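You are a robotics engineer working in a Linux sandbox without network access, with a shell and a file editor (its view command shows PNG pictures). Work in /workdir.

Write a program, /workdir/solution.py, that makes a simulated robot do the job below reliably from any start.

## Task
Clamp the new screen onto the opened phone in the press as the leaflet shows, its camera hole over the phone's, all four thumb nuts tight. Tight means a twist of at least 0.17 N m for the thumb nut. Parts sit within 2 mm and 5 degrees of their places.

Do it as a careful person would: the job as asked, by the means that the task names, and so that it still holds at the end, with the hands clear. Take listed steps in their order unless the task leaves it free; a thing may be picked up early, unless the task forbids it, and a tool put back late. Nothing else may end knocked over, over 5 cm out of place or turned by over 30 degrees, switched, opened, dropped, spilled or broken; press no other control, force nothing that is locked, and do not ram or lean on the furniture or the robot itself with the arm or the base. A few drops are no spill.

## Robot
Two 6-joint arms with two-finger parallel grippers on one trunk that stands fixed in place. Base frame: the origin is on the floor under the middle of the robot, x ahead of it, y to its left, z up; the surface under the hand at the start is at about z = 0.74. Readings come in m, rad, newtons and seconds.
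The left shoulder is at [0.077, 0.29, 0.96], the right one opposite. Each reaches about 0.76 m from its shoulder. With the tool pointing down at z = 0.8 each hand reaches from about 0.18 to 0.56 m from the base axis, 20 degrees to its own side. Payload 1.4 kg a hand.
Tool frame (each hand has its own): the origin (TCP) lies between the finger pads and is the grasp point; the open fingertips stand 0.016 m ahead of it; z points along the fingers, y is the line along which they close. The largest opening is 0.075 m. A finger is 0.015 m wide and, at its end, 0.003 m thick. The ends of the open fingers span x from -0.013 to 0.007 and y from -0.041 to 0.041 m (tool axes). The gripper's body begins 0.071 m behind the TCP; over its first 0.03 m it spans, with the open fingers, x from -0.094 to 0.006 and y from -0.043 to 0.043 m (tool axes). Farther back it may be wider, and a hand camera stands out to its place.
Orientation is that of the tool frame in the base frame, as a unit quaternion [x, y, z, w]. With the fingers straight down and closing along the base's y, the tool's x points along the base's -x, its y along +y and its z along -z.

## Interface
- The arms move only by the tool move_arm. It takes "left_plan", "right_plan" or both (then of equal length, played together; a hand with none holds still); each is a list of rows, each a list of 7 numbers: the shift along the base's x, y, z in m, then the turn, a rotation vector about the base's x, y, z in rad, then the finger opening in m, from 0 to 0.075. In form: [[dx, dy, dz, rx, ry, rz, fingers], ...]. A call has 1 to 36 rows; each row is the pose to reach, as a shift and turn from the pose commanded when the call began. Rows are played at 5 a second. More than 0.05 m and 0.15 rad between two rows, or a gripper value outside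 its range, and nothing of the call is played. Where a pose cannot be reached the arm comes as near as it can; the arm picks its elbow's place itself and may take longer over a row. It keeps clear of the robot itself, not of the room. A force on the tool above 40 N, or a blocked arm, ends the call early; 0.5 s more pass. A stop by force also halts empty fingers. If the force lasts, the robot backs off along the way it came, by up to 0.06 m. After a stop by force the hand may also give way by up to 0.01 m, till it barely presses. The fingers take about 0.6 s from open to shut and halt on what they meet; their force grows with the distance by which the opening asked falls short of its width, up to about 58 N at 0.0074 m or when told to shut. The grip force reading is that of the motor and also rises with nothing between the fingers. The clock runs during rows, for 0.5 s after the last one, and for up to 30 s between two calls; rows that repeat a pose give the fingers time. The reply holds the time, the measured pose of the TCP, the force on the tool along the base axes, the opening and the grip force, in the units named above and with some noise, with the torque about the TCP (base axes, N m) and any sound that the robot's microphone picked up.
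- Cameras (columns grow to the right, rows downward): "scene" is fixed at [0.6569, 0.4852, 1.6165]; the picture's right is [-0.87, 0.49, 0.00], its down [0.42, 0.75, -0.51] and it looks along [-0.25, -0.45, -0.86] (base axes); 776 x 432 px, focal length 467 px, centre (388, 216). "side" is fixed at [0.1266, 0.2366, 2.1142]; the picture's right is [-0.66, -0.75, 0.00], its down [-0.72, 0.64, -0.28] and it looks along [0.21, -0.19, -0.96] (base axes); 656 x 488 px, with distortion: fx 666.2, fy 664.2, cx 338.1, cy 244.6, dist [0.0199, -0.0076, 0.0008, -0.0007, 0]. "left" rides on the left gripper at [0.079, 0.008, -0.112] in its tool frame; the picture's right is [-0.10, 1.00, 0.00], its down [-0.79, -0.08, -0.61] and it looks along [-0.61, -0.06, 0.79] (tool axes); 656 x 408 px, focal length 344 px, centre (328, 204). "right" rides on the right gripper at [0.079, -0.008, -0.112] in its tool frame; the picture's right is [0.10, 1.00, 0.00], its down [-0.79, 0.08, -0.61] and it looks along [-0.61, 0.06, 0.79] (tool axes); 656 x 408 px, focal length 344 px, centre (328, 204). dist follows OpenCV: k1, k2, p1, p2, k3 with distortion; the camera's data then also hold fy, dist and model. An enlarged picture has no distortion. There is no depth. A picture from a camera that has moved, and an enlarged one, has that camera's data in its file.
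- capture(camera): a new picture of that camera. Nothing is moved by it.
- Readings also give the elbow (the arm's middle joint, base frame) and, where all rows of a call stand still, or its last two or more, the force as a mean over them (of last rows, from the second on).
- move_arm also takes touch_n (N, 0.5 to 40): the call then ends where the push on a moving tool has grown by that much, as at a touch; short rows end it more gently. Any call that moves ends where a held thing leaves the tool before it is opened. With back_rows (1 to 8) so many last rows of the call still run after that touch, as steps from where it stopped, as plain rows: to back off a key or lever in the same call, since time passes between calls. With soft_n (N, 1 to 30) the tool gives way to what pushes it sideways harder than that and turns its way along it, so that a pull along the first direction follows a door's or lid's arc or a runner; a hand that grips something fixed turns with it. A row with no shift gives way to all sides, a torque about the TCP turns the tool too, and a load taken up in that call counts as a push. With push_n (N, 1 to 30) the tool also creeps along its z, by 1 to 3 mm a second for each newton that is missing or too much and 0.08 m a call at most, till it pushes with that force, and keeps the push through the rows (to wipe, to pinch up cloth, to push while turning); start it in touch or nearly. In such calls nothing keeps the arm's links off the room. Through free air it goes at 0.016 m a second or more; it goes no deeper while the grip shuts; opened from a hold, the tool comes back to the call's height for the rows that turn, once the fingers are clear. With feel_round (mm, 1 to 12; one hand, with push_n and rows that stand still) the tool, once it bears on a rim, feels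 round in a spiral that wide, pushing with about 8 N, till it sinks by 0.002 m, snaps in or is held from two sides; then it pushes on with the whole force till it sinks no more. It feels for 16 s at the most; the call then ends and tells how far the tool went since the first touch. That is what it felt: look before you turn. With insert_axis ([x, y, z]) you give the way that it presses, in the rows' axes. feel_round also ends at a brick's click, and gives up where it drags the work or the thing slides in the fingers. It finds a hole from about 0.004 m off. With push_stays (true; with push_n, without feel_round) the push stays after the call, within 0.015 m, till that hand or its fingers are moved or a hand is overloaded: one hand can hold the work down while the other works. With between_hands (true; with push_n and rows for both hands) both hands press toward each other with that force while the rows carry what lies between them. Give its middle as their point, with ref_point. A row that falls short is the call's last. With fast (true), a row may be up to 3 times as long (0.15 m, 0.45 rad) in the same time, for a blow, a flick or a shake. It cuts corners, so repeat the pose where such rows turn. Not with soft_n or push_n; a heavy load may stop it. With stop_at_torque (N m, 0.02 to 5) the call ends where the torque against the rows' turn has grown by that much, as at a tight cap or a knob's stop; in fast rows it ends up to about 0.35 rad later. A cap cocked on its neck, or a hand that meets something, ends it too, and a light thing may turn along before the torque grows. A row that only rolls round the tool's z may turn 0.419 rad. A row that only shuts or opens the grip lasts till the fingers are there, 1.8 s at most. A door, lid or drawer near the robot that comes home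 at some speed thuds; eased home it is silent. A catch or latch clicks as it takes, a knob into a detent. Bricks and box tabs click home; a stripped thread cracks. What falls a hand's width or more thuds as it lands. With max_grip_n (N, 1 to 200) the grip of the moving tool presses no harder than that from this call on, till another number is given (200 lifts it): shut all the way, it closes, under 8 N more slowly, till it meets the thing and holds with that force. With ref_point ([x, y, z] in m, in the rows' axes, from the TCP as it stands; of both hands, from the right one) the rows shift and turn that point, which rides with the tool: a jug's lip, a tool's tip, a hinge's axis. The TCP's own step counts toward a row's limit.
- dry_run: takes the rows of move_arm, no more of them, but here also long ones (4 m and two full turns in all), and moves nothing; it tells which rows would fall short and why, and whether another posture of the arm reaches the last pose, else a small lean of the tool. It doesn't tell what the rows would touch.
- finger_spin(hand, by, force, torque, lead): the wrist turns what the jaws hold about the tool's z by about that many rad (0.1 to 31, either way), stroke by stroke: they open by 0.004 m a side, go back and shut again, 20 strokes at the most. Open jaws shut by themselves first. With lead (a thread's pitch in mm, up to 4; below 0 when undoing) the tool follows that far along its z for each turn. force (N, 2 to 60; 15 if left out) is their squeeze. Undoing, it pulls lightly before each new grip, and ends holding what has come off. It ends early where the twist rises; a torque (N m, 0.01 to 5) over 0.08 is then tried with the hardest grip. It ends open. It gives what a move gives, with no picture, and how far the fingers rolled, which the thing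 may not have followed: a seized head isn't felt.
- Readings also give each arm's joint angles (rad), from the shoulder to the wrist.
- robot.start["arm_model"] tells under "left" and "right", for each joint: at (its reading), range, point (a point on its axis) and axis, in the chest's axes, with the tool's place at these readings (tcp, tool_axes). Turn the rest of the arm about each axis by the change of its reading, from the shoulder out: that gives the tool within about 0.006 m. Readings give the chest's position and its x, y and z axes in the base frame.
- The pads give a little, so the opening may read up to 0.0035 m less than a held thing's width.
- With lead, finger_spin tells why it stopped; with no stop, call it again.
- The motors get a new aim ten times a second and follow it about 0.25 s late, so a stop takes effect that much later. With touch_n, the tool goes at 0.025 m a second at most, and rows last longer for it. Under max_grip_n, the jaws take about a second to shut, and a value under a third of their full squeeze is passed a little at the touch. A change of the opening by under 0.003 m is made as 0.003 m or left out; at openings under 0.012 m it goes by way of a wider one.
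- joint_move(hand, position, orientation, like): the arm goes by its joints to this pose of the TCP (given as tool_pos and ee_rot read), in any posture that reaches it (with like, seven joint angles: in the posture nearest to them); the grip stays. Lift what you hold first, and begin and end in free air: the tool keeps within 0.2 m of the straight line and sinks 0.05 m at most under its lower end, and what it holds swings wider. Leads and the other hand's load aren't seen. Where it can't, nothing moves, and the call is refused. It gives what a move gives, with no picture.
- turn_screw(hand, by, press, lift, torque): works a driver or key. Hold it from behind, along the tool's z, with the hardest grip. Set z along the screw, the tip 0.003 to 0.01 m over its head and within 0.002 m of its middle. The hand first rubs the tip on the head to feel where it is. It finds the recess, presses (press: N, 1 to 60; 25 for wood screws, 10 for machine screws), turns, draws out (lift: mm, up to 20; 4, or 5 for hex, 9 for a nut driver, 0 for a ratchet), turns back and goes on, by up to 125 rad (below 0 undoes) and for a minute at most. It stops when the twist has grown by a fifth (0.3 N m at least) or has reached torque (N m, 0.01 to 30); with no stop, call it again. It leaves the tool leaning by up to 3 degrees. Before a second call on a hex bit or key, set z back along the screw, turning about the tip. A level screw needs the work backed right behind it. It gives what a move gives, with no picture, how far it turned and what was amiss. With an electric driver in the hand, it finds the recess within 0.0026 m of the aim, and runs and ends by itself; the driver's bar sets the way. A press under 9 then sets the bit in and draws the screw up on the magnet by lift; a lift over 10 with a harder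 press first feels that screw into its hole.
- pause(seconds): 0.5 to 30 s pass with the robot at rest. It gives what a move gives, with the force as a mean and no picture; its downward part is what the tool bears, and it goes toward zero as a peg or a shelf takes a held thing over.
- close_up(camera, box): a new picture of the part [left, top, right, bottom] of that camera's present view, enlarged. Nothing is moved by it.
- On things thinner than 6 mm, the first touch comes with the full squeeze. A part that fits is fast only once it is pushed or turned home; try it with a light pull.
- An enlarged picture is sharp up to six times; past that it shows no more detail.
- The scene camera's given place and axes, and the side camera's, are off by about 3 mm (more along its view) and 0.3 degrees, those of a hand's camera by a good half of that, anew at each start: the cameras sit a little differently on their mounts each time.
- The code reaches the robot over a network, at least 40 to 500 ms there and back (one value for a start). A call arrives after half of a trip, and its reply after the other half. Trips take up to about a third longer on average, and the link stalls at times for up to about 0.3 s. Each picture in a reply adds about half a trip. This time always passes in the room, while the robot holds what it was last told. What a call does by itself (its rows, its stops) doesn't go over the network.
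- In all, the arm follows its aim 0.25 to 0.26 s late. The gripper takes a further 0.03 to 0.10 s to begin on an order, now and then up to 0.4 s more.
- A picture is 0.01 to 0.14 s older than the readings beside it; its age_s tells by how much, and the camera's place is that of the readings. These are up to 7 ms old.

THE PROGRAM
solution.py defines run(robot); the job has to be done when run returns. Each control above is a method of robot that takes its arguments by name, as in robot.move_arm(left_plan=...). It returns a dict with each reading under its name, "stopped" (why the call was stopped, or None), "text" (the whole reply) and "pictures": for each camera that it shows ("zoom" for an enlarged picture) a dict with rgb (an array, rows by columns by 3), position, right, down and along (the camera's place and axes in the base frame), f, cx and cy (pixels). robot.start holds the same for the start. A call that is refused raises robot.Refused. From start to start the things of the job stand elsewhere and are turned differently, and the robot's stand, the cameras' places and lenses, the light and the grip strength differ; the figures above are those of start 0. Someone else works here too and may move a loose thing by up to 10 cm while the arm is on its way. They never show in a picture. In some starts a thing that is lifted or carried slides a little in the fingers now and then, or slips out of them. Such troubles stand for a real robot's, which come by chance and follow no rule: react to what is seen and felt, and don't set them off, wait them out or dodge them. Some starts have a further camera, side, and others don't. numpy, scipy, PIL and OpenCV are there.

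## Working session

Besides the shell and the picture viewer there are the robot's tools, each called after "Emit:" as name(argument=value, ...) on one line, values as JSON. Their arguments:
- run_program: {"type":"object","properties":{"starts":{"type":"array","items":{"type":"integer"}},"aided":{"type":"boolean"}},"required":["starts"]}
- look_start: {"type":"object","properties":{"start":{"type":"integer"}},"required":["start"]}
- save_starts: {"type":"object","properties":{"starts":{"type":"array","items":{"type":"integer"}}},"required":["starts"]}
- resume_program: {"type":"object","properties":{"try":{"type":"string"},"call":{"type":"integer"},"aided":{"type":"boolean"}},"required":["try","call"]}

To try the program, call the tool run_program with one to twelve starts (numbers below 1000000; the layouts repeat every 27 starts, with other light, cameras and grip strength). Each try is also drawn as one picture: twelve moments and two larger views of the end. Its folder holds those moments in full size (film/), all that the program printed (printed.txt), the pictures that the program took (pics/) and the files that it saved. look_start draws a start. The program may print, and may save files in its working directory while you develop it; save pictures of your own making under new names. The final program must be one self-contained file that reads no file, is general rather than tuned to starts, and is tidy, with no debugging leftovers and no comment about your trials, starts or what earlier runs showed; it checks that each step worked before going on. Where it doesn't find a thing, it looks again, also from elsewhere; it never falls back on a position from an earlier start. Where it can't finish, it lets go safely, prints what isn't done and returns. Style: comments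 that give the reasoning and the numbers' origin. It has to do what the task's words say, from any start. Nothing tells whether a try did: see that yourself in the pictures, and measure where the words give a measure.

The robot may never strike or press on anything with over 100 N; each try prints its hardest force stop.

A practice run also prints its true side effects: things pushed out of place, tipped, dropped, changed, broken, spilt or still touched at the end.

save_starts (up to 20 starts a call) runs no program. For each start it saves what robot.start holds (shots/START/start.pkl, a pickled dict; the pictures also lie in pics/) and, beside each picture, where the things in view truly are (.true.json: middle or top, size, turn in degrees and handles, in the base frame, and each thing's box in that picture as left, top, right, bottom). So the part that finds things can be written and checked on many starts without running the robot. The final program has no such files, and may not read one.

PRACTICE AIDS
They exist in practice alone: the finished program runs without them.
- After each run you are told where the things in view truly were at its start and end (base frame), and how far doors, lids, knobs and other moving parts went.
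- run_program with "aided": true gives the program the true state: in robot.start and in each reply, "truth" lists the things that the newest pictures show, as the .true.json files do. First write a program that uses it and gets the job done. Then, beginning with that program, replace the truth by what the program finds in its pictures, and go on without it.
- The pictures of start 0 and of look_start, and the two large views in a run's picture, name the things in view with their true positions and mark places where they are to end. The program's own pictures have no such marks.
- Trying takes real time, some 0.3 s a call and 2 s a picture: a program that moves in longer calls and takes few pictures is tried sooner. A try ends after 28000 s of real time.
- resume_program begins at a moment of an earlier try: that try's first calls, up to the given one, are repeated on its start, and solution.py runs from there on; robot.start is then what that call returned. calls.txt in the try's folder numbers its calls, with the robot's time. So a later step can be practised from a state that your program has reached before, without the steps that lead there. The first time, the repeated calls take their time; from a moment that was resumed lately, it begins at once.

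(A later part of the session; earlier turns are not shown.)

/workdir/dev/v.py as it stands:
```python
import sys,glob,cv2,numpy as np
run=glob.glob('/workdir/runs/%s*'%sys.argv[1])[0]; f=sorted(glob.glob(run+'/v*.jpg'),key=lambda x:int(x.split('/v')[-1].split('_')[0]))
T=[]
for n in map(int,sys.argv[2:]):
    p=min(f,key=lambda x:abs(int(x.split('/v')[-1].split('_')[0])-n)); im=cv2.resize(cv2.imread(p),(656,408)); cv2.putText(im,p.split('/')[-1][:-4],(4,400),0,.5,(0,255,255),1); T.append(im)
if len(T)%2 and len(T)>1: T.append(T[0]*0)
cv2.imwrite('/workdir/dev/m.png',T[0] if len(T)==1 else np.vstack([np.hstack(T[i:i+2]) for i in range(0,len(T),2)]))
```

```bash
cd /workdir; awk '/STEP running down nut 1/{f=1} f' runs/037_start13/log.txt | grep -v "find" | sed -e 's/parts:[0-9.]* //; s/phone:[0-9.]* //g; s/scree:[0-9.]* //' | cut -c1-200 | awk '!/look/ || ++n%3==0' | head -130
```

```text
[ 891|567| 682s] STEP running down nut 1
[ 891|567| 682s] strokes left lean 44 (16.0 -56.0)
[ 897|572| 689s]   gauge (0.1 0.1 -0.1) (52.0) T -30.0 0.792
[ 901|575| 692s]   gauge (0.0 0.1 0.0) (52.0) T -30.0 0.792
[ 904|578| 696s] look l  all 0.50 surp (2.0 1.8 0.3)(0.0 0.0 -0.1) err (2.9 6.7 -2.3)(-1.3 0.3 -0.9) bed:0.32 plate:0.48 nut:0.54  2.1s
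[ 904|578| 696s]   gauge (-0.0 0.1 -0.0) (52.0) T -30.0 0.792
[ 908|581| 700s]   gauge (-0.1 0.3 -0.1) (52.0) T -30.0 0.792
[ 912|583| 704s]   stroke 71 True (1.2 0.2 1.2)(-0.0 0.1 -0.0) end (1.7 -1.0 -0.1)(0.0 -0.4 0.0) (22.8) 11.4 [-3.2  1.  -0.2] [-8.  0.  5.] T -101.0 0.792
[ 947|596| 737s]   gauge (-0.0 -0.2 -0.1) (50.8) T -100.0 0.791
[ 951|597| 740s]   stroke 72 True (-0.1 0.5 0.0)(-0.1 0.0 -0.2) end (0.1 1.9 -2.5)(0.3 0.1 -0.0) (23.5) 10.1 [-2.   0.  -0.6] [1. 5. 2.] T -171.0 0.79
[ 991|610| 772s] look l  all 0.48 surp (0.3 0.1 -0.0)(-0.0 0.0 -0.1) err (3.8 7.4 -2.6)(-1.3 0.3 -1.1) bed:0.28 plate:0.50 nut:0.49 nut:0.55  1.9s
[ 991|610| 772s]   gauge (-0.2 -0.1 -0.2) (49.6) T -170.0 0.789
[ 995|611| 776s]   stroke 72 True (0.7 -0.2 0.6)(-0.1 -0.3 0.2) end (1.1 0.3 0.7)(0.2 -0.0 -0.0) (23.1) 13.6 [-4.4  0.5  0.2] [-2. -7.  6.] T 118.0 0.789
[1036|624| 808s]   gauge (-0.1 -0.1 -0.1) (48.4) T 121.0 0.788
[1046|630| 815s]   stroke 72 True (-0.1 0.5 -1.1)(0.4 0.4 0.0) end (0.6 1.1 0.7)(0.1 0.2 0.0) (22.8) 14.4 [-0.5 -1.  -0.8] [-12.   2.   2.] T 49.0 0.788
[1092|643| 848s]   gauge (-0.0 -0.1 -0.2) (47.2) T 51.0 0.787
[1097|644| 852s]   stroke 72 True (0.3 -0.7 -0.0)(-0.0 0.2 0.1) end (0.1 2.1 -4.8)(0.7 0.3 -0.0) (23.5) 9.2 [-2.8  0.5 -0.3] [-2.  3.  2.] T -21.0 0.787
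[1139|655| 878s] look l  all 0.47 surp (-0.6 -0.3 -1.1)(0.3 0.0 0.3) err (2.3 8.0 -0.6)(-1.1 -0.2 -0.6) bed:0.32 plate:0.50 nut:0.59 nut:0.47  2.4s
[1139|655| 878s]   gauge (-0.1 -0.0 -0.3) (46.3) T 62.0 0.786
[1139|655| 878s] DUMP running_down_nut_1
[1139|655| 878s] STEP running down nut 2
[1139|655| 878s] strokes right lean 40 (88.0 -24.0)
[1155|660| 893s]   gauge (0.1 0.0 0.1) (52.0) T -90.0 0.792
[1159|663| 897s]   gauge (0.0 0.0 0.4) (52.0) T -90.0 0.792
[1163|666| 900s] look r  all 0.60 surp (0.7 1.2 0.1)(1.1 -0.3 -0.4) err (3.7 3.6 -0.7)(0.5 -1.7 2.5) bed:0.54 plate:0.69 nut:0.57 nut:0.74 nut:0.06 nut:0.65  2.1s
[1163|666| 900s]   gauge (0.1 -0.0 0.1) (52.0) T -90.0 0.792
[1167|669| 904s]   gauge (0.1 -0.1 0.1) (52.0) T -90.0 0.792
[1177|676| 913s]   stroke 112 True (0.3 0.0 0.9)(0.0 0.1 0.1) end (-1.1 1.0 1.8)(-0.1 0.1 0.0) (23.1) 12.7 [-3.7 -3.   0.5] [-1.  2.  2.] T 160.0 0.792
[1233|689| 949s]   gauge (-0.1 -0.1 0.1) (50.1) T -38.0 0.79
[1238|690| 953s]   stroke 112 True (0.2 -0.2 1.2)(0.2 -0.1 0.1) end (-1.2 0.9 -0.4)(-0.0 0.4 0.0) (23.1) 13.8 [-3.5 -2.6  0.7] [0. 2. 5.] T -150.0 0.79
[1285|703| 989s] look r  all 0.56 surp (0.1 -0.2 0.4)(-0.1 -0.0 0.1) err (4.1 3.2 -0.5)(0.3 -1.7 2.6) bed:0.56 plate:0.61 nut:0.49 nut:0.68 nut:0.48  1.7s
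[1285|703| 989s]   gauge (-0.0 -0.0 0.2) (48.3) T 10.0 0.788
[1292|704| 993s]   stroke 112 True (-0.5 -0.4 0.7)(-0.1 0.0 -0.0) end (-1.5 0.9 -1.2)(-0.2 0.2 0.0) (22.8) 13.5 [-1.6 -2.1 -1. ] [-7.  1.  0.] T -101.0 0.788
[1356|717|1029s]   gauge (-0.1 -0.1 0.1) (46.4) T 60.0 0.786
[1365|718|1032s]   stroke 58 True (0.8 0.9 -0.6)(0.1 0.1 0.1) end (1.5 0.8 -1.5)(0.3 -0.7 -0.0) (23.1) 13.6 [ 2.3  1.4 -1.5] [-5.  6.  6.] T 3.0 0.786
[1372|721|1036s]   gauge (0.0 -0.1 0.2) (46.3) T 3.0 0.786
[1372|721|1036s] DUMP running_down_nut_2
[1372|721|1036s] STEP running down nut 3
[1372|721|1036s] strokes right lean 48 (56.0 0.0)
[1377|725|1040s] look r  all 0.52 surp (-0.4 0.6 2.3)(0.3 -0.0 0.1) err (1.0 1.1 -1.3)(-1.8 0.4 2.9) bed:0.39 pad:0.00 plate:0.51 nut:0.54  2.1s
[1377|725|1040s]   gauge (0.1 -0.3 0.0) (52.0) T -75.0 0.792
[1380|728|1043s]   gauge (-0.1 -0.0 -0.1) (52.0) T -75.0 0.792
[1384|731|1046s]   gauge (0.0 -0.1 -0.2) (52.0) T -75.0 0.792
[1388|734|1049s] look r  all 0.53 surp (-0.5 -1.0 0.5)(-0.2 0.2 0.1) err (2.8 1.4 -1.3)(-1.0 -1.4 2.7) bed:0.45 plate:0.64 nut:0.19 nut:0.45  2.1s
[1388|734|1049s]   gauge (-0.3 0.2 0.0) (52.0) T -75.0 0.792
[1401|741|1058s]   stroke 56 True (-0.3 0.2 0.7)(0.1 0.2 0.0) end (-1.6 -0.4 -0.2)(-0.0 0.2 0.0) (22.8) 13.6 [-4.8 -3.4  1.2] [ 3. -5.  3.] T -131.0 0.792
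[1453|756|1088s]   gauge (0.0 -0.0 0.1) (51.1) T -51.0 0.791
[1461|757|1092s]   stroke 56 True (-0.4 -0.2 -0.3)(-0.0 0.1 0.0) end (-2.1 0.0 -2.1)(-0.2 0.6 0.0) (22.8) 13.9 [-0.9 -1.2 -0.7] [5. 2. 1.] T -107.0 0.791
[1503|770|1122s] look r  all 0.50 surp (0.0 -0.2 -0.1)(0.2 -0.1 -0.1) err (3.1 1.5 -1.8)(-0.9 -1.5 2.5) bed:0.46 plate:0.56 nut:0.18 nut:0.48  1.8s
[1503|770|1122s]   gauge (-0.2 0.2 -0.1) (50.1) T -28.0 0.79
[1508|771|1125s]   stroke 56 True (0.5 -0.4 -0.5)(0.2 -0.2 -0.1) end (-1.3 -0.3 -4.4)(-0.2 0.7 0.0) (23.5) 14.3 [-3.2 -2.3 -0.5] [2. 0. 5.] T -83.0 0.79
[1559|784|1155s]   gauge (-0.1 -0.0 -0.1) (49.2) T -4.0 0.789
[1565|786|1159s]   stroke 56 True (0.1 -0.3 0.8)(-0.1 0.0 -0.1) end (-3.1 0.2 -5.3)(-0.1 0.8 0.0) (23.5) 14.7 [-3.6 -2.9 -0.2] [5. 2. 0.] T -60.0 0.789
[1615|799|1189s]   gauge (-0.1 -0.0 -0.0) (48.3) T 20.0 0.788
[1623|800|1192s]   stroke 56 True (-0.2 0.4 1.3)(-0.1 0.1 -0.0) end (-1.0 0.3 0.9)(-0.3 0.4 0.0) (23.1) 14.1 [-3.4 -2.6  1.7] [2. 1. 3.] T -37.0 0.788
[1686|813|1221s] look r  all 0.47 surp (-0.5 -1.1 -0.1)(0.2 -0.2 0.3) err (3.3 1.1 -0.6)(-0.7 -1.5 2.8) bed:0.43 plate:0.52 nut:0.16 nut:0.44  2.1s
[1686|813|1221s]   gauge (-0.1 0.1 -0.1) (47.3) T 47.0 0.787
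[1696|816|1226s]   stroke 56 True (0.1 0.1 1.9)(-0.0 -0.2 0.0) end (-1.5 -0.6 -4.5)(-0.0 0.7 0.0) (23.1) 14.4 [-3.4 -1.9  0.3] [7. 3. 4.] T -11.0 0.787
[1750|829|1256s]   gauge (-0.1 -0.1 -0.1) (46.4) T 68.0 0.786
[1759|831|1260s]   stroke 56 True (0.1 0.6 0.3)(0.0 0.2 -0.1) end (-2.4 0.0 -2.6)(-0.1 0.7 0.0) (22.8) 14.3 [-2.7 -1.9  0.7] [-7. -1.  1.] T 13.0 0.786
[1763|834|1264s]   gauge (-0.0 -0.3 -0.1) (46.3) T 13.0 0.786
[1763|834|1264s] DUMP running_down_nut_3
[1763|834|1264s] STEP running down nut 4
[1763|834|1264s] strokes left lean 32 (40.0 -88.0)
[1776|839|1278s] look l  all 0.52 surp (1.5 -1.4 0.1)(-0.1 0.3 0.3) err (4.1 5.7 1.4)(-1.6 -0.3 0.2) bed:0.49 plate:0.53 nut:0.69 nut:0.61 nut:0.75  2.2s
[1776|839|1278s]   gauge (0.1 0.0 0.2) (52.0) T -60.0 0.792
[1780|842|1283s]   gauge (-0.0 -0.0 0.2) (52.0) T -60.0 0.792
[1785|845|1288s]   gauge (0.1 -0.0 0.2) (52.0) T -60.0 0.792
[1789|848|1291s] look l  all 0.54 surp (-0.2 0.1 -1.0)(0.1 0.0 0.2) err (2.4 5.9 -3.8)(-1.7 0.4 0.2) bed:0.35 plate:0.63 nut:0.47 nut:0.64  2.0s
[1789|848|1291s]   gauge (0.1 -0.2 0.1) (52.0) T -60.0 0.792
[1796|850|1296s]   stroke 128 True (-0.2 -0.7 -0.2)(-0.3 -0.1 -0.0) end (0.4 -1.1 4.8)(-0.5 -0.4 0.0) (22.8) 13.9 [-0.9 -0.8  0.1] [7. 7. 4.] T 171.0 0.791
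[1847|863|1334s]   gauge (-0.1 -0.1 0.1) (49.9) T -106.0 0.79
[1855|865|1339s]   stroke 128 True (-0.8 0.6 -1.6)(0.2 0.1 -0.0) end (0.5 1.2 -3.9)(0.5 0.1 0.0) (23.5) 15.0 [-1.8 -0.9 -0.5] [ 4. 10.  4.] T 127.0 0.789
[1912|878|1378s]   gauge (-0.1 0.0 0.1) (47.7) T -152.0 0.788
[1919|879|1383s]   stroke 128 True (0.6 -0.1 -0.7)(0.1 -0.1 0.1) end (0.6 0.4 -1.8)(0.4 0.1 0.0) (22.8) 14.7 [-4.3  0.5  0. ] [-6. -9.  6.] T 79.0 0.787
[1959|890|1412s] look l  all 0.58 surp (0.4 -0.4 0.3)(-0.0 -0.1 -0.3) err (2.7 5.7 -1.9)(-1.5 0.2 -0.5) bed:0.37 plate:0.58 nut:0.55 nut:0.52  1.8s
[1959|890|1412s]   gauge (0.0 -0.0 0.1) (46.3) T 38.0 0.786
[1959|890|1412s] DUMP running_down_nut_4
[1959|890|1412s] STEP tightening nut 1
[1959|890|1412s] strokes left lean 44 (16.0 -56.0)
[1963|893|1417s]   gauge (0.1 0.1 0.0) (46.3) T 62.0 0.786
[1966|896|1420s]   gauge (-0.1 -0.1 0.2) (46.3) T 62.0 0.786
[1969|899|1423s] look l  all 0.53 surp (0.5 0.1 -0.1)(0.0 0.1 0.2) err (3.5 6.9 -2.2)(-1.2 0.5 -0.7) bed:0.26 plate:0.60 nut:0.54  1.7s
[1969|899|1423s]   gauge (-0.0 0.1 0.1) (46.3) T 62.0 0.786
[1974|902|1427s]   gauge (-0.1 0.2 -0.0) (46.3) T 62.0 0.786
[1989|906|1434s]   stroke 72 True (-1.2 0.0 -0.9)(-0.3 -0.2 0.1) end (0.7 0.3 0.4)(-0.5 -0.1 -0.0) (22.1) 53.7 [-5.7  1.3 -0.5] [  3. -25.   4.] T -10.0 0.786
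[2003|908|1442s]   stroke 71 True (-0.4 1.4 -2.0)(0.1 0.1 -0.0) end (0.7 -0.0 -2.1)(0.1 0.2 0.0) (22.8) 54.9 [ 0.9 -0.6  1.2] [-8.  9.  8.] T -81.0 0.786
[2010|910|1447s]    reply: stopped in row 6 (left hand): the torque grew by the amount asked; the commanded pose is now the measured one ['stopped in row 6 (left hand): the torque grew by the amount a
[2010|910|1447s]   stroke 10 False (-0.7 -0.6 0.3)(-0.1 -0.2 0.0) end (-0.4 -1.1 0.9)(-0.2 0.0 0.0) (22.4) 54.1 [ 0.3  0.6 -0.5] [7. 1. 3.] T -91.0 0.786
[2015|912|1451s]    reply: stopped in row 5 (left hand): the torque grew by the amount asked; the commanded pose is now the measured one ['stopped in row 5 (left hand): the torque grew by the amount a
[2015|912|1451s]   stroke 5 False (4.2 2.1 5.6)(-0.3 -1.0 0.5) end (4.0 -0.2 4.7)(-0.6 -1.2 -0.0) (22.1) 54.1 [-0.5  0.6 -2.1] [19. -4. -3.] T -94.0 0.786
[2019|915|1454s]   gauge (-0.0 0.2 -0.1) (46.0) T -94.0 0.786
[2019|915|1454s] tight 0 after 157 [(3.0, 0.786), (38.0, 0.786), (13.0, 0.786), (-94.0, 0.786)]
[2019|915|1454s] DUMP tightening_nut_1
[2019|915|1454s] STEP tightening nut 2
[2019|915|1454s] strokes right lean 32 (64.0 -8.0)
[2028|919|1467s] look r  all 0.53 surp (0.6 0.1 1.3)(0.1 -0.1 0.0) err (1.0 2.0 -1.8)(-0.9 0.6 3.1) bed:0.40 pad:0.00 plate:0.54 nut:0.56 nut:0.56 nut:0.55  1.8s
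[2028|919|1467s]   gauge (0.0 -0.1 -0.1) (46.3) T 3.0 0.786
[2031|922|1470s]   gauge (0.0 -0.1 0.2) (46.3) T 3.0 0.786
[2037|927|1475s] look r W all 0.61 surp (-0.0 0.1 -0.1)(0.1 -0.0 0.0) err (3.5 2.4 -1.1)(-0.2 -1.1 2.9) bed:0.61 pad:0.20 plate:0.62 nut:0.43 nut:0.39 nut:0.62 nut:0.42  2.3s
[2037|927|1475s] TROUBLE
[2037|927|1475s] PRINT Trouble in tightening nut 2: the right camera does not show the nut where it was.
[2044|932|1484s] is_seated nut False 0.51
[2049|935|1484s] stock nut (570.2 93.7 46.0)y-0.0 t0.0
[2049|935|1484s] STEP setting on nut 2
[2050|935|1484s] plan nut l lean 36 along   0 hd  -30 c 0.1 o36 -> (0.57 -0.01  -30) c 0.3 o36
[2061|945|1499s] look l  all 0.50 surp (-0.2 0.2 0.1)(-0.0 -0.0 0.0) err (1.4 6.8 0.3)(-1.1 -0.0 -0.7) bed:0.45 pad:0.18 plate:0.58 nut:0.49 nut:0.41 nut:0.55 nut:0.48  1.8s
[2065|947|1503s]   closed (22.8) (-0.0 0.2 -1.2)(0.3 0.2 0.0) [-1.1  0.5  2.6]
[2073|950|1506s]   grip (0.0 -0.0 -0.2)(0.1 0.4 -0.0)
[2086|953|1513s]    reply: stopped in row 8 (left hand): the arm was blocked; the commanded pose is now the measured one ['stops so far: 1', 'stopped in row 8 (left hand): the arm was blocked; the com
[2086|953|1513s] TROUBLE
[2086|953|1513s] PRINT Trouble in setting on nut 2: the left arm stopped: stopped in row 8 (left hand): the arm was blocked; the commanded pose is now the measured one.
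[2095|956|1517s]    reply: stopped in row 5 (left hand): the held thing left the tool; the commanded pose is now the measured one ['stops so far: 1', 'stopped in row 5 (left hand): the held thing left
[2095|956|1517s] TROUBLE
[2095|956|1517s] PRINT Trouble in setting on nut 2: the left arm stopped: stopped in row 5 (left hand): the held thing left the tool; the commanded pose is now the measured one.
[2104|963|1524s] stock nut (594.6 87.5 46.0)y-0.0 t0.0
[2104|963|1524s] STEP setting on nut 2
[2105|963|1524s] plan nut l lean 36 along   0 hd  -30 c 0.1 o36 -> (0.57 -0.01  -30) c 0.3 o36
[2113|968|1534s] look l W all 0.14 surp (0.0 -0.0 0.0)(0.0 -0.0 0.0) err (1.1 5.7 0.7)(-1.3 -0.4 -0.7) bed:0.13 plate:0.11 nut:0.01 nut:0.03 nut:0.09 nut:0.19  2.2s
[2113|968|1534s] TROUBLE
[2113|968|1534s] PRINT Trouble in setting on nut 2: the left camera does not show the nut where it was.
[2124|975|1542s] stock nut (594.6 87.5 46.0)y-0.0 t0.0
[2124|975|1542s] STEP setting on nut 2
[2125|975|1542s] plan nut l lean 36 along   0 hd  -30 c 0.1 o36 -> (0.57 -0.01  -30) c 0.3 o36
[2133|980|1552s] TROUBLE
[2133|980|1552s] PRINT Trouble in setting on nut 2: the left camera does not show the nut where it was.
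[2142|987|1560s] stock nut (594.6 87.5 46.0)y-0.0 t0.0
[2142|987|1560s] STEP setting on nut 2
[2143|987|1560s] plan nut l lean 36 along   0 hd  -30 c 0.1 o36 -> (0.57 -0.01  -30) c 0.3 o36
[2148|990|1568s] look l  all 0.16 surp (0.0 0.0 -0.0)(0.0 0.0 -0.0) err (1.0 5.5 0.9)(-1.4 -0.3 -0.6) bed:0.09 plate:0.11 nut:0.01 nut:0.01 nut:0.06 nut:0.30  1.7s
```

View /workdir/runs/037_start13/film.png

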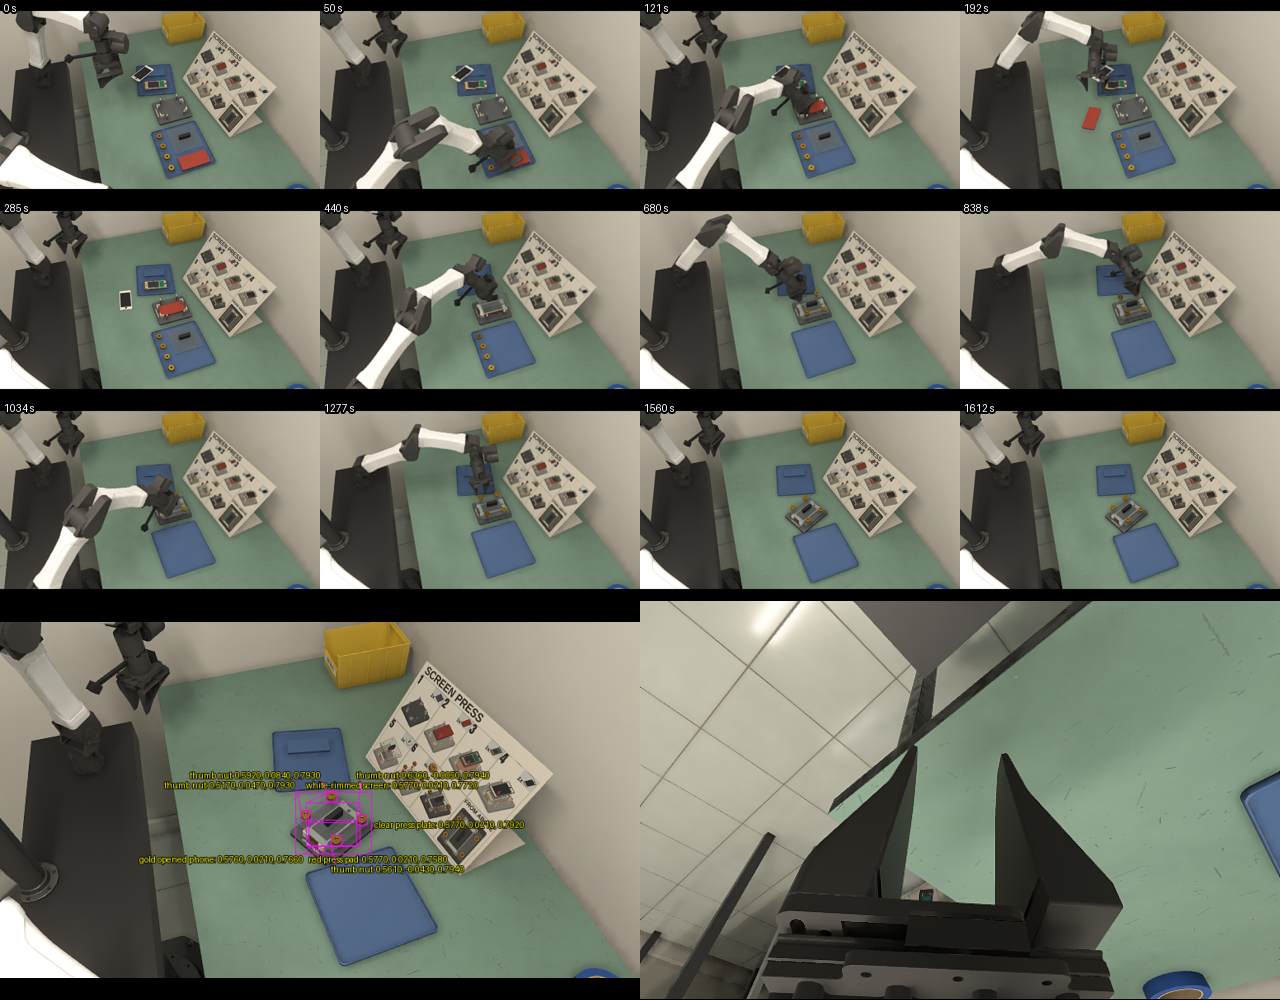

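```bash
cd /workdir; awk '/STEP setting on nut 2/{f=1} f' runs/037_start9/log.txt | grep -v "find" | sed -e 's/parts:[0-9.]* //; s/phone:[0-9.]* //g; s/scree:[0-9.]* //; s/the commanded pose.*//' | cut -c1-220 | head -48
```

```text
[ 534|326| 431s] STEP setting on nut 2
[ 535|326| 431s] plan nut r lean 20 along   0 hd   15 c 0.0 o36 -> (0.52 -0.06   30) c 0.1 o36
[ 545|331| 444s] look r  all 0.59 surp (-0.2 1.1 0.1)(0.5 0.3 -0.2) err (5.1 2.0 -6.2)(0.3 2.7 -1.0) bed:0.55 plate:0.64 nut:0.49 nut:0.67 nut:0.65 nut:0.64  2.1s
[ 549|334| 448s] look r  all 0.29 surp (0.0 0.0 -0.0)(-0.0 -0.0 -0.0) err (5.2 2.6 -6.3)(0.3 2.8 -1.2) nut:0.00 nut:0.43 nut:0.58  1.8s
[ 551|336| 449s] look r W all 0.50 surp (-0.3 -0.5 1.5)(-0.1 -0.0 0.1) err (5.0 2.0 -4.8)(0.2 2.8 -1.1) bed:0.61 plate:0.60 nut:0.00 nut:0.66 nut:0.71  2.9s
[ 551|336| 449s] TROUBLE
[ 551|336| 449s] PRINT Trouble in setting on nut 2: the right camera does not show the nut where it was.
[ 575|350| 459s] scout ['parts tray']
[ 579|353| 468s] look l  all 0.59 surp (1.0 -0.5 0.9)(-0.4 -0.2 -0.0) err (6.4 3.9 -0.9)(-0.8 -0.3 0.2) bed:0.52 plate:0.49  2.0s
[ 586|358| 468s] scout ['parts tray']
[ 594|362| 478s] look r  all 0.58 surp (0.3 -0.8 1.9)(-0.0 -0.2 -0.3) err (5.4 -2.4 -2.8)(-0.4 2.2 -1.3) bed:0.59 plate:0.30 nut:0.32  2.2s
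[ 597|364| 478s] stock nut (474.0 -128.7 -0.0)y-0.0 t0.0 nut (471.6 -284.1 -0.0)y-0.0 t0.0 nut (522.6 -289.1 -0.0)y-0.0 t0.0
[ 597|364| 478s] STEP setting on nut 2
[ 598|364| 478s] plan nut r lean 20 along   0 hd   30 c 0.0 o36 -> (0.52 -0.06   30) c 0.1 o36
[ 602|367| 485s] look r  all 0.62 surp (-2.7 0.4 0.7)(0.2 0.4 0.1) err (3.3 -0.9 -5.1)(-0.5 2.8 -0.9) bed:0.57 plate:0.56 nut:0.67 nut:0.65  2.5s
[ 606|370| 488s] look r  all 0.59 surp (3.4 -0.2 -2.5)(0.1 0.0 -0.0) err (7.0 -1.2 -8.0)(-0.5 2.9 -1.1) bed:0.47 nut:0.64  2.2s
[ 612|376| 493s] look r  all 0.59 surp (0.9 0.7 -0.3)(-0.1 0.1 0.1) err (8.0 -0.4 -8.3)(-0.6 3.0 -1.0) bed:0.47 nut:0.64  2.0s
[ 621|384| 502s]   closed (23.0) (-0.7 0.5 -0.5)(0.1 0.1 -0.0) [0.2 1.  0.1]
[ 626|387| 506s] look r  all 0.52 surp (-1.7 -2.4 1.6)(0.3 0.3 0.3) err (6.3 -2.9 -6.7)(-0.3 3.2 -0.7) bed:0.54 LOAD 0.74 (-0.5 0.0 -0.3)(-0.1 -0.2 0.1) 2.6s
[ 626|387| 506s]   grip (-0.3 -0.0 -0.5)(-0.1 0.2 0.0)
[ 634|391| 510s] look r  all 0.52 surp (-1.2 0.4 1.9)(0.1 0.3 -0.1) err (5.1 -4.9 -5.6)(-1.2 2.9 -1.1) bed:0.58 pad:0.25 plate:0.46 LOAD 0.70 (-0.0 0.0 -0.0)(-0.1 -0.2 0.0) 3.6s
[ 645|399| 518s] look r  all 0.55 surp (-0.3 0.4 -0.3)(-0.1 0.1 0.1) err (4.8 -4.3 -6.0)(-1.3 3.0 -1.0) bed:0.60 pad:0.27 plate:0.52 LOAD 0.75 (0.1 -0.0 0.1)(0.0 0.7 -0.0) 3.1s
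[ 645|399| 518s]   hover (-0.2 0.3 -1.1)(-0.1 0.1 0.1)
[ 648|400| 520s]   rub 0 (-0.5 0.4 -4.6)(0.1 -0.2 0.1) [1.3 1.2 1.2]
[ 654|404| 523s] look r  all 0.57 surp (0.5 -0.5 1.1)(-0.1 -0.2 -0.1) err (5.4 -4.6 -5.0)(-1.3 2.9 -1.1) bed:0.62 pad:0.26 plate:0.55 LOAD 0.71 (0.0 -0.0 0.0)(0.0 0.0 -0.0) 3.1s
[ 654|404| 523s]   end (0.1 0.0 0.8)(-0.0 -0.3 -0.0) (0.9 0.8 0.9 0.8) [0.7 1.3 0.5] 
[ 660|408| 528s] look r  all 0.54 surp (-0.1 0.5 -0.8)(-0.1 0.1 0.0) err (5.1 -4.4 -5.6)(-1.4 3.0 -1.1) bed:0.59 pad:0.18 plate:0.50 nut:0.52  2.2s
[ 660|408| 528s]   placed (0.1 0.0 0.5)(0.0 0.0 -0.0)
[ 660|408| 528s] DUMP setting_on_nut_2
[ 660|408| 528s] STEP setting on nut 3
[ 661|408| 528s] plan nut r lean 32 along   0 hd   -0 c 0.0 o36 -> (0.61 -0.06   30) c 0.3 o36
[ 667|412| 535s] look r  all 0.59 surp (-1.8 0.5 -0.6)(0.6 0.4 0.0) err (3.4 2.0 -7.8)(1.1 2.6 -0.9) bed:0.55 plate:0.47 nut:0.41 nut:0.24 nut:0.68 nut:0.67  2.1s
[ 671|415| 538s] look r  all 0.64 surp (1.9 -0.5 -2.0)(-0.0 0.1 0.1) err (6.3 2.1 -10.0)(1.0 2.7 -1.1) nut:0.63 nut:0.61  2.5s
[ 677|422| 545s] look r  all 0.65 surp (1.1 0.5 -0.7)(-0.0 0.1 0.1) err (7.3 2.4 -10.8)(0.9 2.7 -1.0) nut:0.64 nut:0.62  2.0s
[ 685|428| 553s]   closed (23.1) (0.4 1.0 0.0)(0.1 0.2 0.1) [0.7 0.2 0.8]
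[ 689|431| 556s] look r  all 0.59 surp (0.1 -0.1 -0.1)(-0.0 0.0 0.0) err (7.5 2.3 -10.9)(0.9 2.8 -1.0) nut:0.59 LOAD 0.53 (0.3 -0.0 0.2)(-0.0 -0.0 0.0) 2.4s
[ 689|431| 556s]   grip (0.2 0.0 0.4)(-0.0 0.0 -0.0)
[ 696|434| 561s] look r  all 0.57 surp (-0.4 0.1 -1.5)(0.2 -0.0 -0.0) err (4.9 -3.9 -8.5)(-0.9 3.1 -1.0) bed:0.51 pad:0.06 plate:0.69 nut:0.55 nut:0.31 LOAD 0.70 (0.0 -0.0 0.0)(0.0 0.6 -0.0) 2.9s
[ 712|445| 571s] look r  all 0.56 surp (-0.2 0.2 -0.1)(-0.1 0.1 0.2) err (4.9 -3.4 -8.8)(-0.9 3.2 -0.9) bed:0.47 pad:0.03 plate:0.68 nut:0.55 nut:0.44 LOAD 0.70 (-0.1 -0.0 -0.0)(0.0 -0.3 0.0) 2.9s
[ 726|456| 581s] look r  all 0.56 surp (0.2 0.2 0.8)(0.1 0.0 -0.0) err (5.0 -3.3 -8.0)(-0.9 3.2 -0.9) bed:0.47 pad:0.05 plate:0.68 nut:0.57 nut:0.42 LOAD 0.69 (-0.0 0.0 -0.0)(0.0 -0.1 -0.0) 2.9s
[ 732|461| 585s] look r  all 0.56 surp (0.2 0.0 0.1)(0.0 -0.0 0.0) err (5.2 -3.4 -7.8)(-0.9 3.2 -0.9) bed:0.48 pad:0.03 plate:0.68 nut:0.56 nut:0.44 LOAD 0.70 (-0.0 0.0 -0.0)(0.0 -0.0 -0.0) 2.8s
[ 732|461| 585s]   hover (-0.3 0.5 -0.3)(0.2 -0.2 -0.0)
[ 735|462| 588s]   rub 0 (-0.8 0.3 -0.3)(0.1 -0.0 -0.0) [-1.2 -0.8  0.6]
[ 737|463| 589s]   rub 2 (-0.3 0.1 -5.2)(-0.2 0.5 -0.1) [-3.3 -2.  -0.5]
[ 744|467| 592s] look r  all 0.52 surp (0.2 -0.4 0.3)(-0.0 -0.1 0.1) err (5.4 -3.7 -7.5)(-0.9 3.1 -0.8) bed:0.46 pad:0.01 plate:0.61 nut:0.54 nut:0.47 LOAD 0.64 (0.2 0.1 0.1)(0.1 0.8 -0.1) 3.7s
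[ 744|467| 592s]   end (-0.2 -0.2 0.1)(-0.5 0.5 -0.0) (-0.1 0.3 0.0 0.2) [ 0.5 -0.5  3.7] 
[ 751|471| 597s] look r  all 0.53 surp (-0.1 0.4 -1.5)(0.0 0.2 -0.2) err (5.2 -3.6 -9.0)(-1.0 3.3 -1.0) bed:0.42 pad:0.02 plate:0.68 nut:0.55 nut:0.54  2.6s
[ 751|471| 597s]   placed (-0.1 0.0 0.2)(-0.0 -0.0 -0.0)
```

```bash
cd /workdir; awk '/STEP laying in the plate/{f=1} f' runs/037_start3/log.txt | grep -v "find scene [pn][hau]" | sed -e 's/parts:[0-9.]* //; s/phone:[0-9.]* //g; s/scree:[0-9.]* //; s/the commanded pose.*//; s/nut:[0-9.]* //g' | cut -c1-220 | head -75
```

```text
[ 478|299| 368s] STEP laying in the plate
[ 479|299| 368s] plan plate r lean 20 along   0 hd    0 c 0.0 o26 -> (0.51 -0.06    0) c 0.1 o26
[ 485|302| 375s] look r  all 0.74 surp (-0.3 1.9 1.2)(-0.0 0.2 0.0) err (-3.3 2.5 -3.6)(2.0 2.2 -2.3) bed:0.65 pad:0.63 plate:0.76  2.0s
[ 489|305| 378s] look r  all 0.77 surp (-0.3 -0.4 -0.6)(0.0 -0.1 -0.1) err (-3.3 2.2 -4.3)(2.1 2.2 -2.5) bed:0.61 plate:0.81  2.7s
[ 493|308| 381s] look r  all 0.77 surp (-0.2 -0.1 0.3)(-0.1 -0.0 0.0) err (-3.5 2.0 -3.9)(2.1 2.2 -2.5) bed:0.58 plate:0.83  2.1s
[ 497|310| 385s]   closed (13.7) (-0.7 -0.0 -1.7)(-0.1 0.0 -0.1) [ 0.4 -0.7  1.5]
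[ 502|313| 388s] look r  all 0.62 surp (-0.5 0.1 -0.5)(-0.0 0.2 0.0) err (-4.0 2.1 -4.3)(2.0 2.3 -2.5) bed:0.58 LOAD 0.70 (-1.2 0.1 -1.6)(-0.1 0.0 -0.0) 2.6s
[ 502|313| 388s]   grip (-0.6 -0.0 -1.9)(-0.1 -0.0 -0.1)
[ 511|318| 395s] look r  all 0.53 surp (-0.4 0.6 -0.9)(0.0 0.1 0.1) err (-3.2 -2.4 -5.9)(1.0 2.5 -2.3) bed:0.36 LOAD 0.52 (0.0 -0.0 0.1)(0.0 0.2 -0.0) 2.6s
[ 516|322| 399s] look r  all 0.53 surp (0.2 -0.2 -0.2)(0.0 0.0 0.1) err (-2.9 -2.7 -6.2)(1.0 2.6 -2.3) bed:0.34 LOAD 0.55 (0.0 -0.0 -0.0)(0.1 -0.0 0.0) 2.2s
[ 520|325| 402s] look r  all 0.53 surp (-0.4 -0.2 -0.5)(-0.0 0.1 -0.0) err (-3.4 -2.9 -6.7)(1.0 2.6 -2.3) bed:0.33 LOAD 0.51 (-0.0 0.0 0.1)(-0.0 -0.0 0.0) 2.2s
[ 520|325| 402s]   hover (-0.1 -0.4 0.1)(-0.1 0.1 -0.1)
[ 522|326| 404s]   rub 0 (-0.8 -0.9 -4.4)(-0.1 0.2 -0.1) [ 0.1  0.3 -1.1]
[ 528|330| 408s] look r  all 0.57 surp (0.3 0.4 1.0)(-0.1 -0.1 0.1) err (-3.0 -2.5 -5.6)(0.9 2.6 -2.3) bed:0.39 LOAD 0.39 (0.0 0.0 0.0)(0.0 0.0 0.0) 3.7s
[ 533|332| 409s] look r W all 0.58 surp (-0.0 -0.0 0.1)(0.0 -0.0 -0.0) err (-3.0 -2.5 -5.5)(0.9 2.6 -2.3) bed:0.42 LOAD 0.42 (0.0 -1.0 -2.8)(1.7 -0.5 0.2) 4.4s
[ 533|332| 409s]   end (-1.6 -1.6 2.5)(-1.5 -0.7 -0.8) (1.6 3.3 5.0 0.0) [-0.1  0.1  0.1] [([0.509, -0.061, 0.792], 0.0, 0, [0.774, 0.81])]
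[ 541|337| 415s] look r  all 0.51 surp (0.2 -0.4 0.3)(-0.0 0.1 -0.2) err (-3.0 -2.7 -5.3)(0.9 2.7 -2.4) bed:0.35 LOAD 0.53 (-0.1 1.0 2.8)(-1.8 0.4 -0.2) 2.5s
[ 551|345| 422s] look r  all 0.54 surp (-0.0 -0.1 -0.4)(0.1 0.0 0.0) err (-2.9 -2.9 -5.7)(1.0 2.7 -2.4) bed:0.33 LOAD 0.52 (0.1 -0.1 -0.1)(0.1 -0.0 0.0) 2.7s
[ 551|345| 422s]   hover (-0.3 -0.3 -1.0)(0.1 -0.2 0.0)
[ 553|346| 424s]   rub 0 (-1.1 -0.7 -4.1)(-0.1 0.1 -0.0) [-0.6 -0.8 -1.5]
[ 560|350| 428s] look r  all 0.58 surp (0.2 -0.3 0.3)(-0.1 -0.2 -0.1) err (-2.6 -3.3 -5.3)(0.9 2.5 -2.5) bed:0.41 LOAD 0.40 (0.0 0.0 0.0)(0.0 0.0 0.0) 3.4s
[ 566|352| 430s] look r W all 0.58 surp (-0.0 0.1 0.0)(0.0 0.0 0.0) err (-2.6 -3.3 -5.3)(0.9 2.5 -2.5) bed:0.43 LOAD 0.40 (0.3 -1.0 -2.9)(1.7 0.0 0.1) 5.6s
[ 566|352| 430s]   end (-2.0 -1.4 2.4)(-1.5 -0.1 -0.7) (0.9 4.0 4.2 0.7) [ 0.4 -0.4  1.5] [([0.509, -0.06, 0.792], 0.0, 0, [0.774, 0.81])]
[ 574|357| 435s] look r  all 0.52 surp (-0.4 0.7 -0.5)(0.1 0.1 0.0) err (-3.2 -2.4 -5.8)(1.0 2.6 -2.4) bed:0.36 LOAD 0.49 (-0.4 0.9 2.8)(-1.6 -0.1 -0.0) 2.6s
[ 581|361| 439s] look r  all 0.53 surp (0.3 -0.5 0.3)(0.0 0.0 0.1) err (-2.8 -2.9 -5.4)(1.0 2.6 -2.3) bed:0.33 LOAD 0.52 (0.1 0.1 0.2)(-0.1 0.1 -0.0) 2.9s
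[ 581|361| 439s]   hover (-0.1 -0.8 0.2)(0.1 0.2 0.1)
[ 583|362| 441s]   rub 0 (-0.2 -0.9 -2.1)(0.2 0.1 -0.2) [-0.1 -0.3 -1.5]
[ 585|363| 442s]   rub 2 (-0.2 -1.0 -5.8)(-0.1 0.5 -0.2) [-1.9 -1.4 -2.4]
[ 594|368| 447s] look r  all 0.54 surp (0.7 -0.9 1.2)(0.1 -0.1 -0.2) err (-1.9 -4.0 -4.1)(1.0 2.5 -2.5) bed:0.37 LOAD 0.43 (0.0 -0.5 -1.5)(0.7 -0.2 0.2) 3.2s
[ 594|368| 447s]   end (0.4 -0.6 5.8)(0.2 -0.4 -0.6) (6.5 5.2 6.2 5.5) [-0.3 -0.8  5.1] [([0.511, -0.06, 0.797], 0.0, 1, [0.778, 0.816])]
[ 594|368| 447s] TROUBLE
[ 594|368| 447s] PRINT Trouble in laying in the plate: the plate does not go down in the press.
[ 613|375| 459s] look r  all 0.75 surp (-1.8 -0.4 0.4)(-0.0 0.3 0.1) err (-4.6 -6.5 -5.2)(-0.8 3.1 -2.4) bed:0.68 LOAD 0.32 (0.0 0.0 0.0)(0.0 0.0 0.0) 2.6s
[ 634|386| 472s] find scene plate 0.44 0.37p (505.4 -85.0 21.1)y-179.0 t1.5
[ 638|390| 472s] stock plate (505.4 -85.0 21.1)y-179.0 t1.5 nut (428.5 -240.1 4.0)y-0.0 t0.0 nut (428.4 -188.0 4.0)y-0.0 t0.0 nut (428.6 -292.3 4.0)y0.0 t0.0 nut (428.5 -344.3 4.0)y0.0 t0.0
[ 638|390| 472s] STEP laying in the plate
[ 638|390| 472s] plan plate r lean 20 along   0 hd    1 c 0.1 o26 -> (0.51 -0.06    0) c 0.1 o26
[ 645|393| 482s] look r  all 0.67 surp (-0.5 0.9 0.7)(-0.0 -0.1 0.0) err (-3.6 -1.7 -4.6)(0.8 2.3 -2.4) bed:0.70 pad:0.00 plate:0.43  2.4s
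[ 648|396| 486s] look r  all 0.58 surp (0.4 -0.5 -0.2)(0.0 0.1 0.0) err (-2.9 -2.2 -5.0)(1.1 2.4 -2.4) bed:0.68 plate:0.01  2.2s
[ 651|398| 487s] look r W all 0.58 surp (0.1 0.1 0.1)(-0.1 -0.0 0.0) err (-2.7 -2.1 -4.9)(1.0 2.3 -2.4) bed:0.66 plate:0.02  2.6s
[ 651|398| 487s] TROUBLE
[ 651|398| 487s] PRINT Trouble in laying in the plate: the right camera does not show the plate where it was.
[ 665|406| 497s] find scene plate 0.44 0.39p (503.6 -84.8 20.9)y179.6 t1.3
[ 668|410| 497s] stock plate (503.6 -84.8 20.9)y179.6 t1.3 nut (428.5 -240.1 4.0)y0.0 t0.0 nut (428.5 -188.0 4.0)y-0.0 t0.0 nut (428.3 -292.2 4.0)y-0.0 t0.0 nut (428.6 -344.4 4.0)y0.0 t0.0
[ 668|410| 497s] STEP laying in the plate
[ 669|410| 497s] plan plate r lean 20 along   0 hd   -0 c 0.1 o26 -> (0.51 -0.06    0) c 0.1 o26
[ 675|413| 507s] look r  all 0.68 surp (-0.1 0.6 0.4)(-0.0 -0.1 -0.0) err (-3.3 -1.9 -4.7)(0.9 2.3 -2.4) bed:0.71 plate:0.42  2.5s
[ 678|416| 510s] look r  all 0.61 surp (0.0 -0.1 -0.3)(-0.0 0.1 0.0) err (-3.0 -1.9 -5.2)(1.0 2.6 -2.4) bed:0.67 pad:0.03 plate:0.23  2.0s
[ 681|418| 512s] look r W all 0.68 surp (-0.0 -0.1 0.1)(0.1 0.0 0.1) err (-3.0 -2.0 -5.0)(1.1 2.6 -2.3) bed:0.68 pad:0.00 plate:0.43  2.7s
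[ 685|421| 516s] look r  all 0.67 surp (-0.0 -0.3 0.8)(-0.2 -0.1 -0.2) err (-3.1 -2.2 -3.9)(0.9 2.7 -2.5) bed:0.69 pad:0.10 plate:0.44  2.1s
[ 689|424| 519s] look r  all 0.67 surp (-0.2 0.2 -0.7)(0.2 0.1 0.1) err (-3.1 -2.1 -4.9)(1.1 2.7 -2.3) bed:0.66 pad:0.21 plate:0.45  2.4s
[ 695|430| 524s] look r  all 0.67 surp (-0.4 0.0 -0.2)(-0.0 0.0 -0.0) err (-3.4 -2.1 -5.2)(1.1 2.7 -2.4) bed:0.67 pad:0.18 plate:0.46  2.7s
[ 711|440| 536s]   closed (0.0) (3.1 0.0 4.1)(-0.0 -0.7 -0.2) [-1.6 -1.4  9.4]
[ 711|440| 536s] TROUBLE
[ 711|440| 536s] PRINT Trouble in laying in the plate: the fingers did not close on the plate.
[ 727|448| 545s] find scene plate 0.44 0.36p (505.5 -85.3 21.3)y-179.0 t1.5
[ 731|452| 545s] stock plate (505.5 -85.3 21.3)y-179.0 t1.5 nut (428.6 -240.1 4.0)y0.0 t0.0 nut (428.4 -188.0 4.0)y-0.0 t0.0 nut (428.3 -292.2 4.0)y-0.0 t0.0 nut (428.5 -344.3 4.0)y0.0 t0.0
[ 731|452| 545s] STEP laying in the plate
[ 732|452| 545s] plan plate r lean 20 along   0 hd    1 c 0.1 o26 -> (0.51 -0.06    0) c 0.1 o26
[ 738|455| 556s] look r  all 0.68 surp (-0.2 0.6 0.5)(0.0 -0.0 0.0) err (-3.5 -1.6 -4.4)(0.9 2.4 -2.4) bed:0.71 pad:0.00 plate:0.44  2.2s
[ 742|458| 559s] look r  all 0.58 surp (-0.1 -0.4 -0.4)(-0.1 0.1 -0.1) err (-3.2 -2.2 -5.2)(1.0 2.4 -2.5) bed:0.68 plate:0.02  2.2s
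[ 745|460| 560s] look r W all 0.64 surp (0.0 0.1 0.1)(-0.0 -0.1 0.0) err (-3.1 -2.1 -5.1)(1.0 2.3 -2.5) bed:0.67 plate:0.02  2.8s
[ 745|460| 560s] TROUBLE
[ 745|460| 560s] PRINT Trouble in laying in the plate: the right camera does not show the plate where it was.
[ 759|468| 570s] find scene plate 0.45 0.37p (503.4 -85.9 21.8)y-0.8 t1.5
[ 763|472| 570s] stock plate (503.4 -85.9 21.8)y-0.8 t1.5 nut (428.6 -240.1 4.0)y0.0 t0.0 nut (428.4 -188.0 4.0)y-0.0 t0.0 nut (428.3 -292.2 4.0)y-0.0 t0.0 nut (428.5 -344.3 4.0)y0.0 t0.0
[ 763|472| 570s] STEP laying in the plate
[ 764|472| 570s] plan plate r lean 20 along   0 hd   -1 c 0.1 o26 -> (0.51 -0.06    0) c 0.1 o26
[ 770|475| 580s] look r  all 0.60 surp (-0.6 0.2 0.2)(-0.1 0.0 0.0) err (-3.8 -2.0 -4.7)(0.9 2.3 -2.4) bed:0.69 plate:0.18  2.1s
[ 772|477| 582s] look r W all 0.68 surp (0.1 -0.0 -0.2)(0.0 -0.0 -0.0) err (-3.7 -2.0 -4.9)(0.9 2.3 -2.4) bed:0.71 plate:0.41  2.6s
[ 776|480| 585s] look r  all 0.60 surp (0.5 -0.3 -0.1)(-0.0 -0.0 0.1) err (-2.8 -2.4 -5.3)(1.0 2.3 -2.4) bed:0.68 plate:0.03  2.2s
[ 779|482| 587s] look r W all 0.55 surp (0.1 0.1 -0.1)(-0.0 -0.0 0.0) err (-2.7 -2.3 -5.4)(1.0 2.3 -2.4) bed:0.68 plate:0.02  2.6s
[ 779|482| 587s] TROUBLE
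[ 779|482| 587s] PRINT Trouble in laying in the plate: the right camera does not show the plate where it was.
[ 794|490| 597s] find scene plate 0.45 0.37p (503.4 -85.9 21.8)y-0.8 t1.5
```

```bash
cd /workdir; grep "find" runs/037_start9/log.txt | cut -c1-150 | sed -n 1,26p; ls runs/037_start9/v*j_* | head -30; python3 dev/v.py 037_start3 313 325 330 332 386 424
```

```text
[  11|  6|  10s] find scene bed 0.52 (565.5 -6.9 0.0)y-0.1 t0.0
[  12|  7|  10s] find scene parts tray 0.38 0.47 (546.2 -203.6 0.0)y89.0 t0.1
[  16|  8|  10s] find scene phone tray 0.48 0.37 (594.7 218.8 -0.0)y-179.8 t0.0
[  17|  9|  10s] find scene screen 0.87p 0.71p (574.9 255.8 5.0)y-44.5 t1.4
[  20| 10|  10s] find scene phone 0.79 0.81p 0.51 0.48p (595.1 173.2 -0.1)y0.1 t0.8
[  22| 11|  10s] find scene pad 0.86 0.82p (574.3 -278.0 1.9)y178.4 t0.7
[  25| 12|  10s] find scene plate 0.85 0.84p (577.3 -173.5 -1.5)y-1.1 t0.3
[  28| 16|  10s] find scene nut 0.73 0.74 0.75 0.73 (472.1 -177.1 4.0)y0.0 t0.0 (471.3 -228.5 4.1)y0.0 t0.0 (472.9 -125.6 3.9)y0.0 t0.0 (470.3 -279.9 
[ 190|112| 159s] find scene parts tray 0.38 0.47 (546.1 -203.6 0.0)y89.0 t0.1
[ 192|113| 159s] find scene phone tray 0.48 0.41 (594.5 218.5 -0.0)y-179.7 t0.0
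[ 195|114| 159s] find scene screen 0.74p 0.63p (370.6 54.3 -9.3)y40.0 t1.6
[ 197|115| 159s] find scene phone 0.80 0.81p 0.52 0.52p (595.0 172.8 -0.3)y0.2 t0.7
[ 200|116| 159s] find scene plate 0.83 0.82p (577.4 -173.5 -1.6)y-1.0 t0.3
[ 204|120| 159s] find scene nut 0.73 0.73 0.74 0.73 (472.1 -177.1 4.0)y0.0 t0.0 (471.3 -228.5 4.1)y0.0 t0.0 (473.0 -125.6 3.9)y0.0 t0.0 (470.4 -279.9 
[ 565|345| 459s] find scene parts tray 0.36 0.35 0.34 0.33 0.35 0.36 0.38 0.37
[ 571|347| 459s] find scene phone tray 0.37 0.32 0.32 0.41 (594.6 218.4 -0.0)y0.4 t0.0
[ 575|350| 459s] find scene nut 0.74 0.74 0.77 (474.0 -128.7 -0.0)y-0.0 t0.0 (471.6 -284.1 -0.0)y-0.0 t0.0 (522.6 -289.1 -0.0)y-0.0 t0.0
[ 586|358| 468s] find left parts tray 0.39 0.24 0.25 0.36 0.28 0.18 0.18 0.34
[ 597|364| 478s] find right parts tray 0.41 0.37 (586.6 223.6 -0.0)y0.5 t0.0
[1121|627| 903s] find scene parts tray 0.36 0.36 0.32 0.31 0.38 0.36 0.36 0.37
[1124|628| 903s] find scene phone tray 0.41 0.32 (594.5 218.4 -0.0)y0.4 t0.0
[1137|636| 910s] find left parts tray 0.37 0.24 0.23 0.39 0.32 0.22 0.21 0.16
[1152|645| 920s] find right parts tray 0.36 0.34 0.34 0.36 0.38 0.35 0.34 0.37
[1166|654| 931s] find left parts tray 0.29 0.28 0.29 0.29 0.29 0.19 0.19 0.19
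[1178|663| 941s] find right parts tray 0.37 0.30 0.28 0.24 0.30 0.38 0.24 0.27
[1193|672| 951s] find left parts tray 0.36 0.31 0.30 0.35 0.20 0.17 0.17 0.20
runs/037_start9/v009_j_screen.jpg
runs/037_start9/v010_j_phone.jpg
runs/037_start9/v011_j_pad.jpg
runs/037_start9/v012_j_plate.jpg
runs/037_start9/v1019_j_partstray.jpg
runs/037_start9/v1030_j_partstray.jpg
runs/037_start9/v1039_j_partstray.jpg
runs/037_start9/v1048_j_partstray.jpg
runs/037_start9/v1057_j_partstray.jpg
runs/037_start9/v1066_j_partstray.jpg
runs/037_start9/v1075_j_partstray.jpg
runs/037_start9/v1109_j_partstray.jpg
runs/037_start9/v1120_j_partstray.jpg
runs/037_start9/v1129_j_partstray.jpg
runs/037_start9/v1138_j_partstray.jpg
runs/037_start9/v1147_j_partstray.jpg
runs/037_start9/v114_j_screen.jpg
runs/037_start9/v1156_j_partstray.jpg
runs/037_start9/v115_j_phone.jpg
runs/037_start9/v1165_j_partstray.jpg
runs/037_start9/v116_j_plate.jpg
runs/037_start9/v345_j_partstray.jpg
runs/037_start9/v358_j_partstray.jpg
runs/037_start9/v627_j_partstray.jpg
runs/037_start9/v636_j_partstray.jpg
runs/037_start9/v645_j_partstray.jpg
runs/037_start9/v654_j_partstray.jpg
runs/037_start9/v663_j_partstray.jpg
runs/037_start9/v672_j_partstray.jpg
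runs/037_start9/v712_j_partstray.jpg
```

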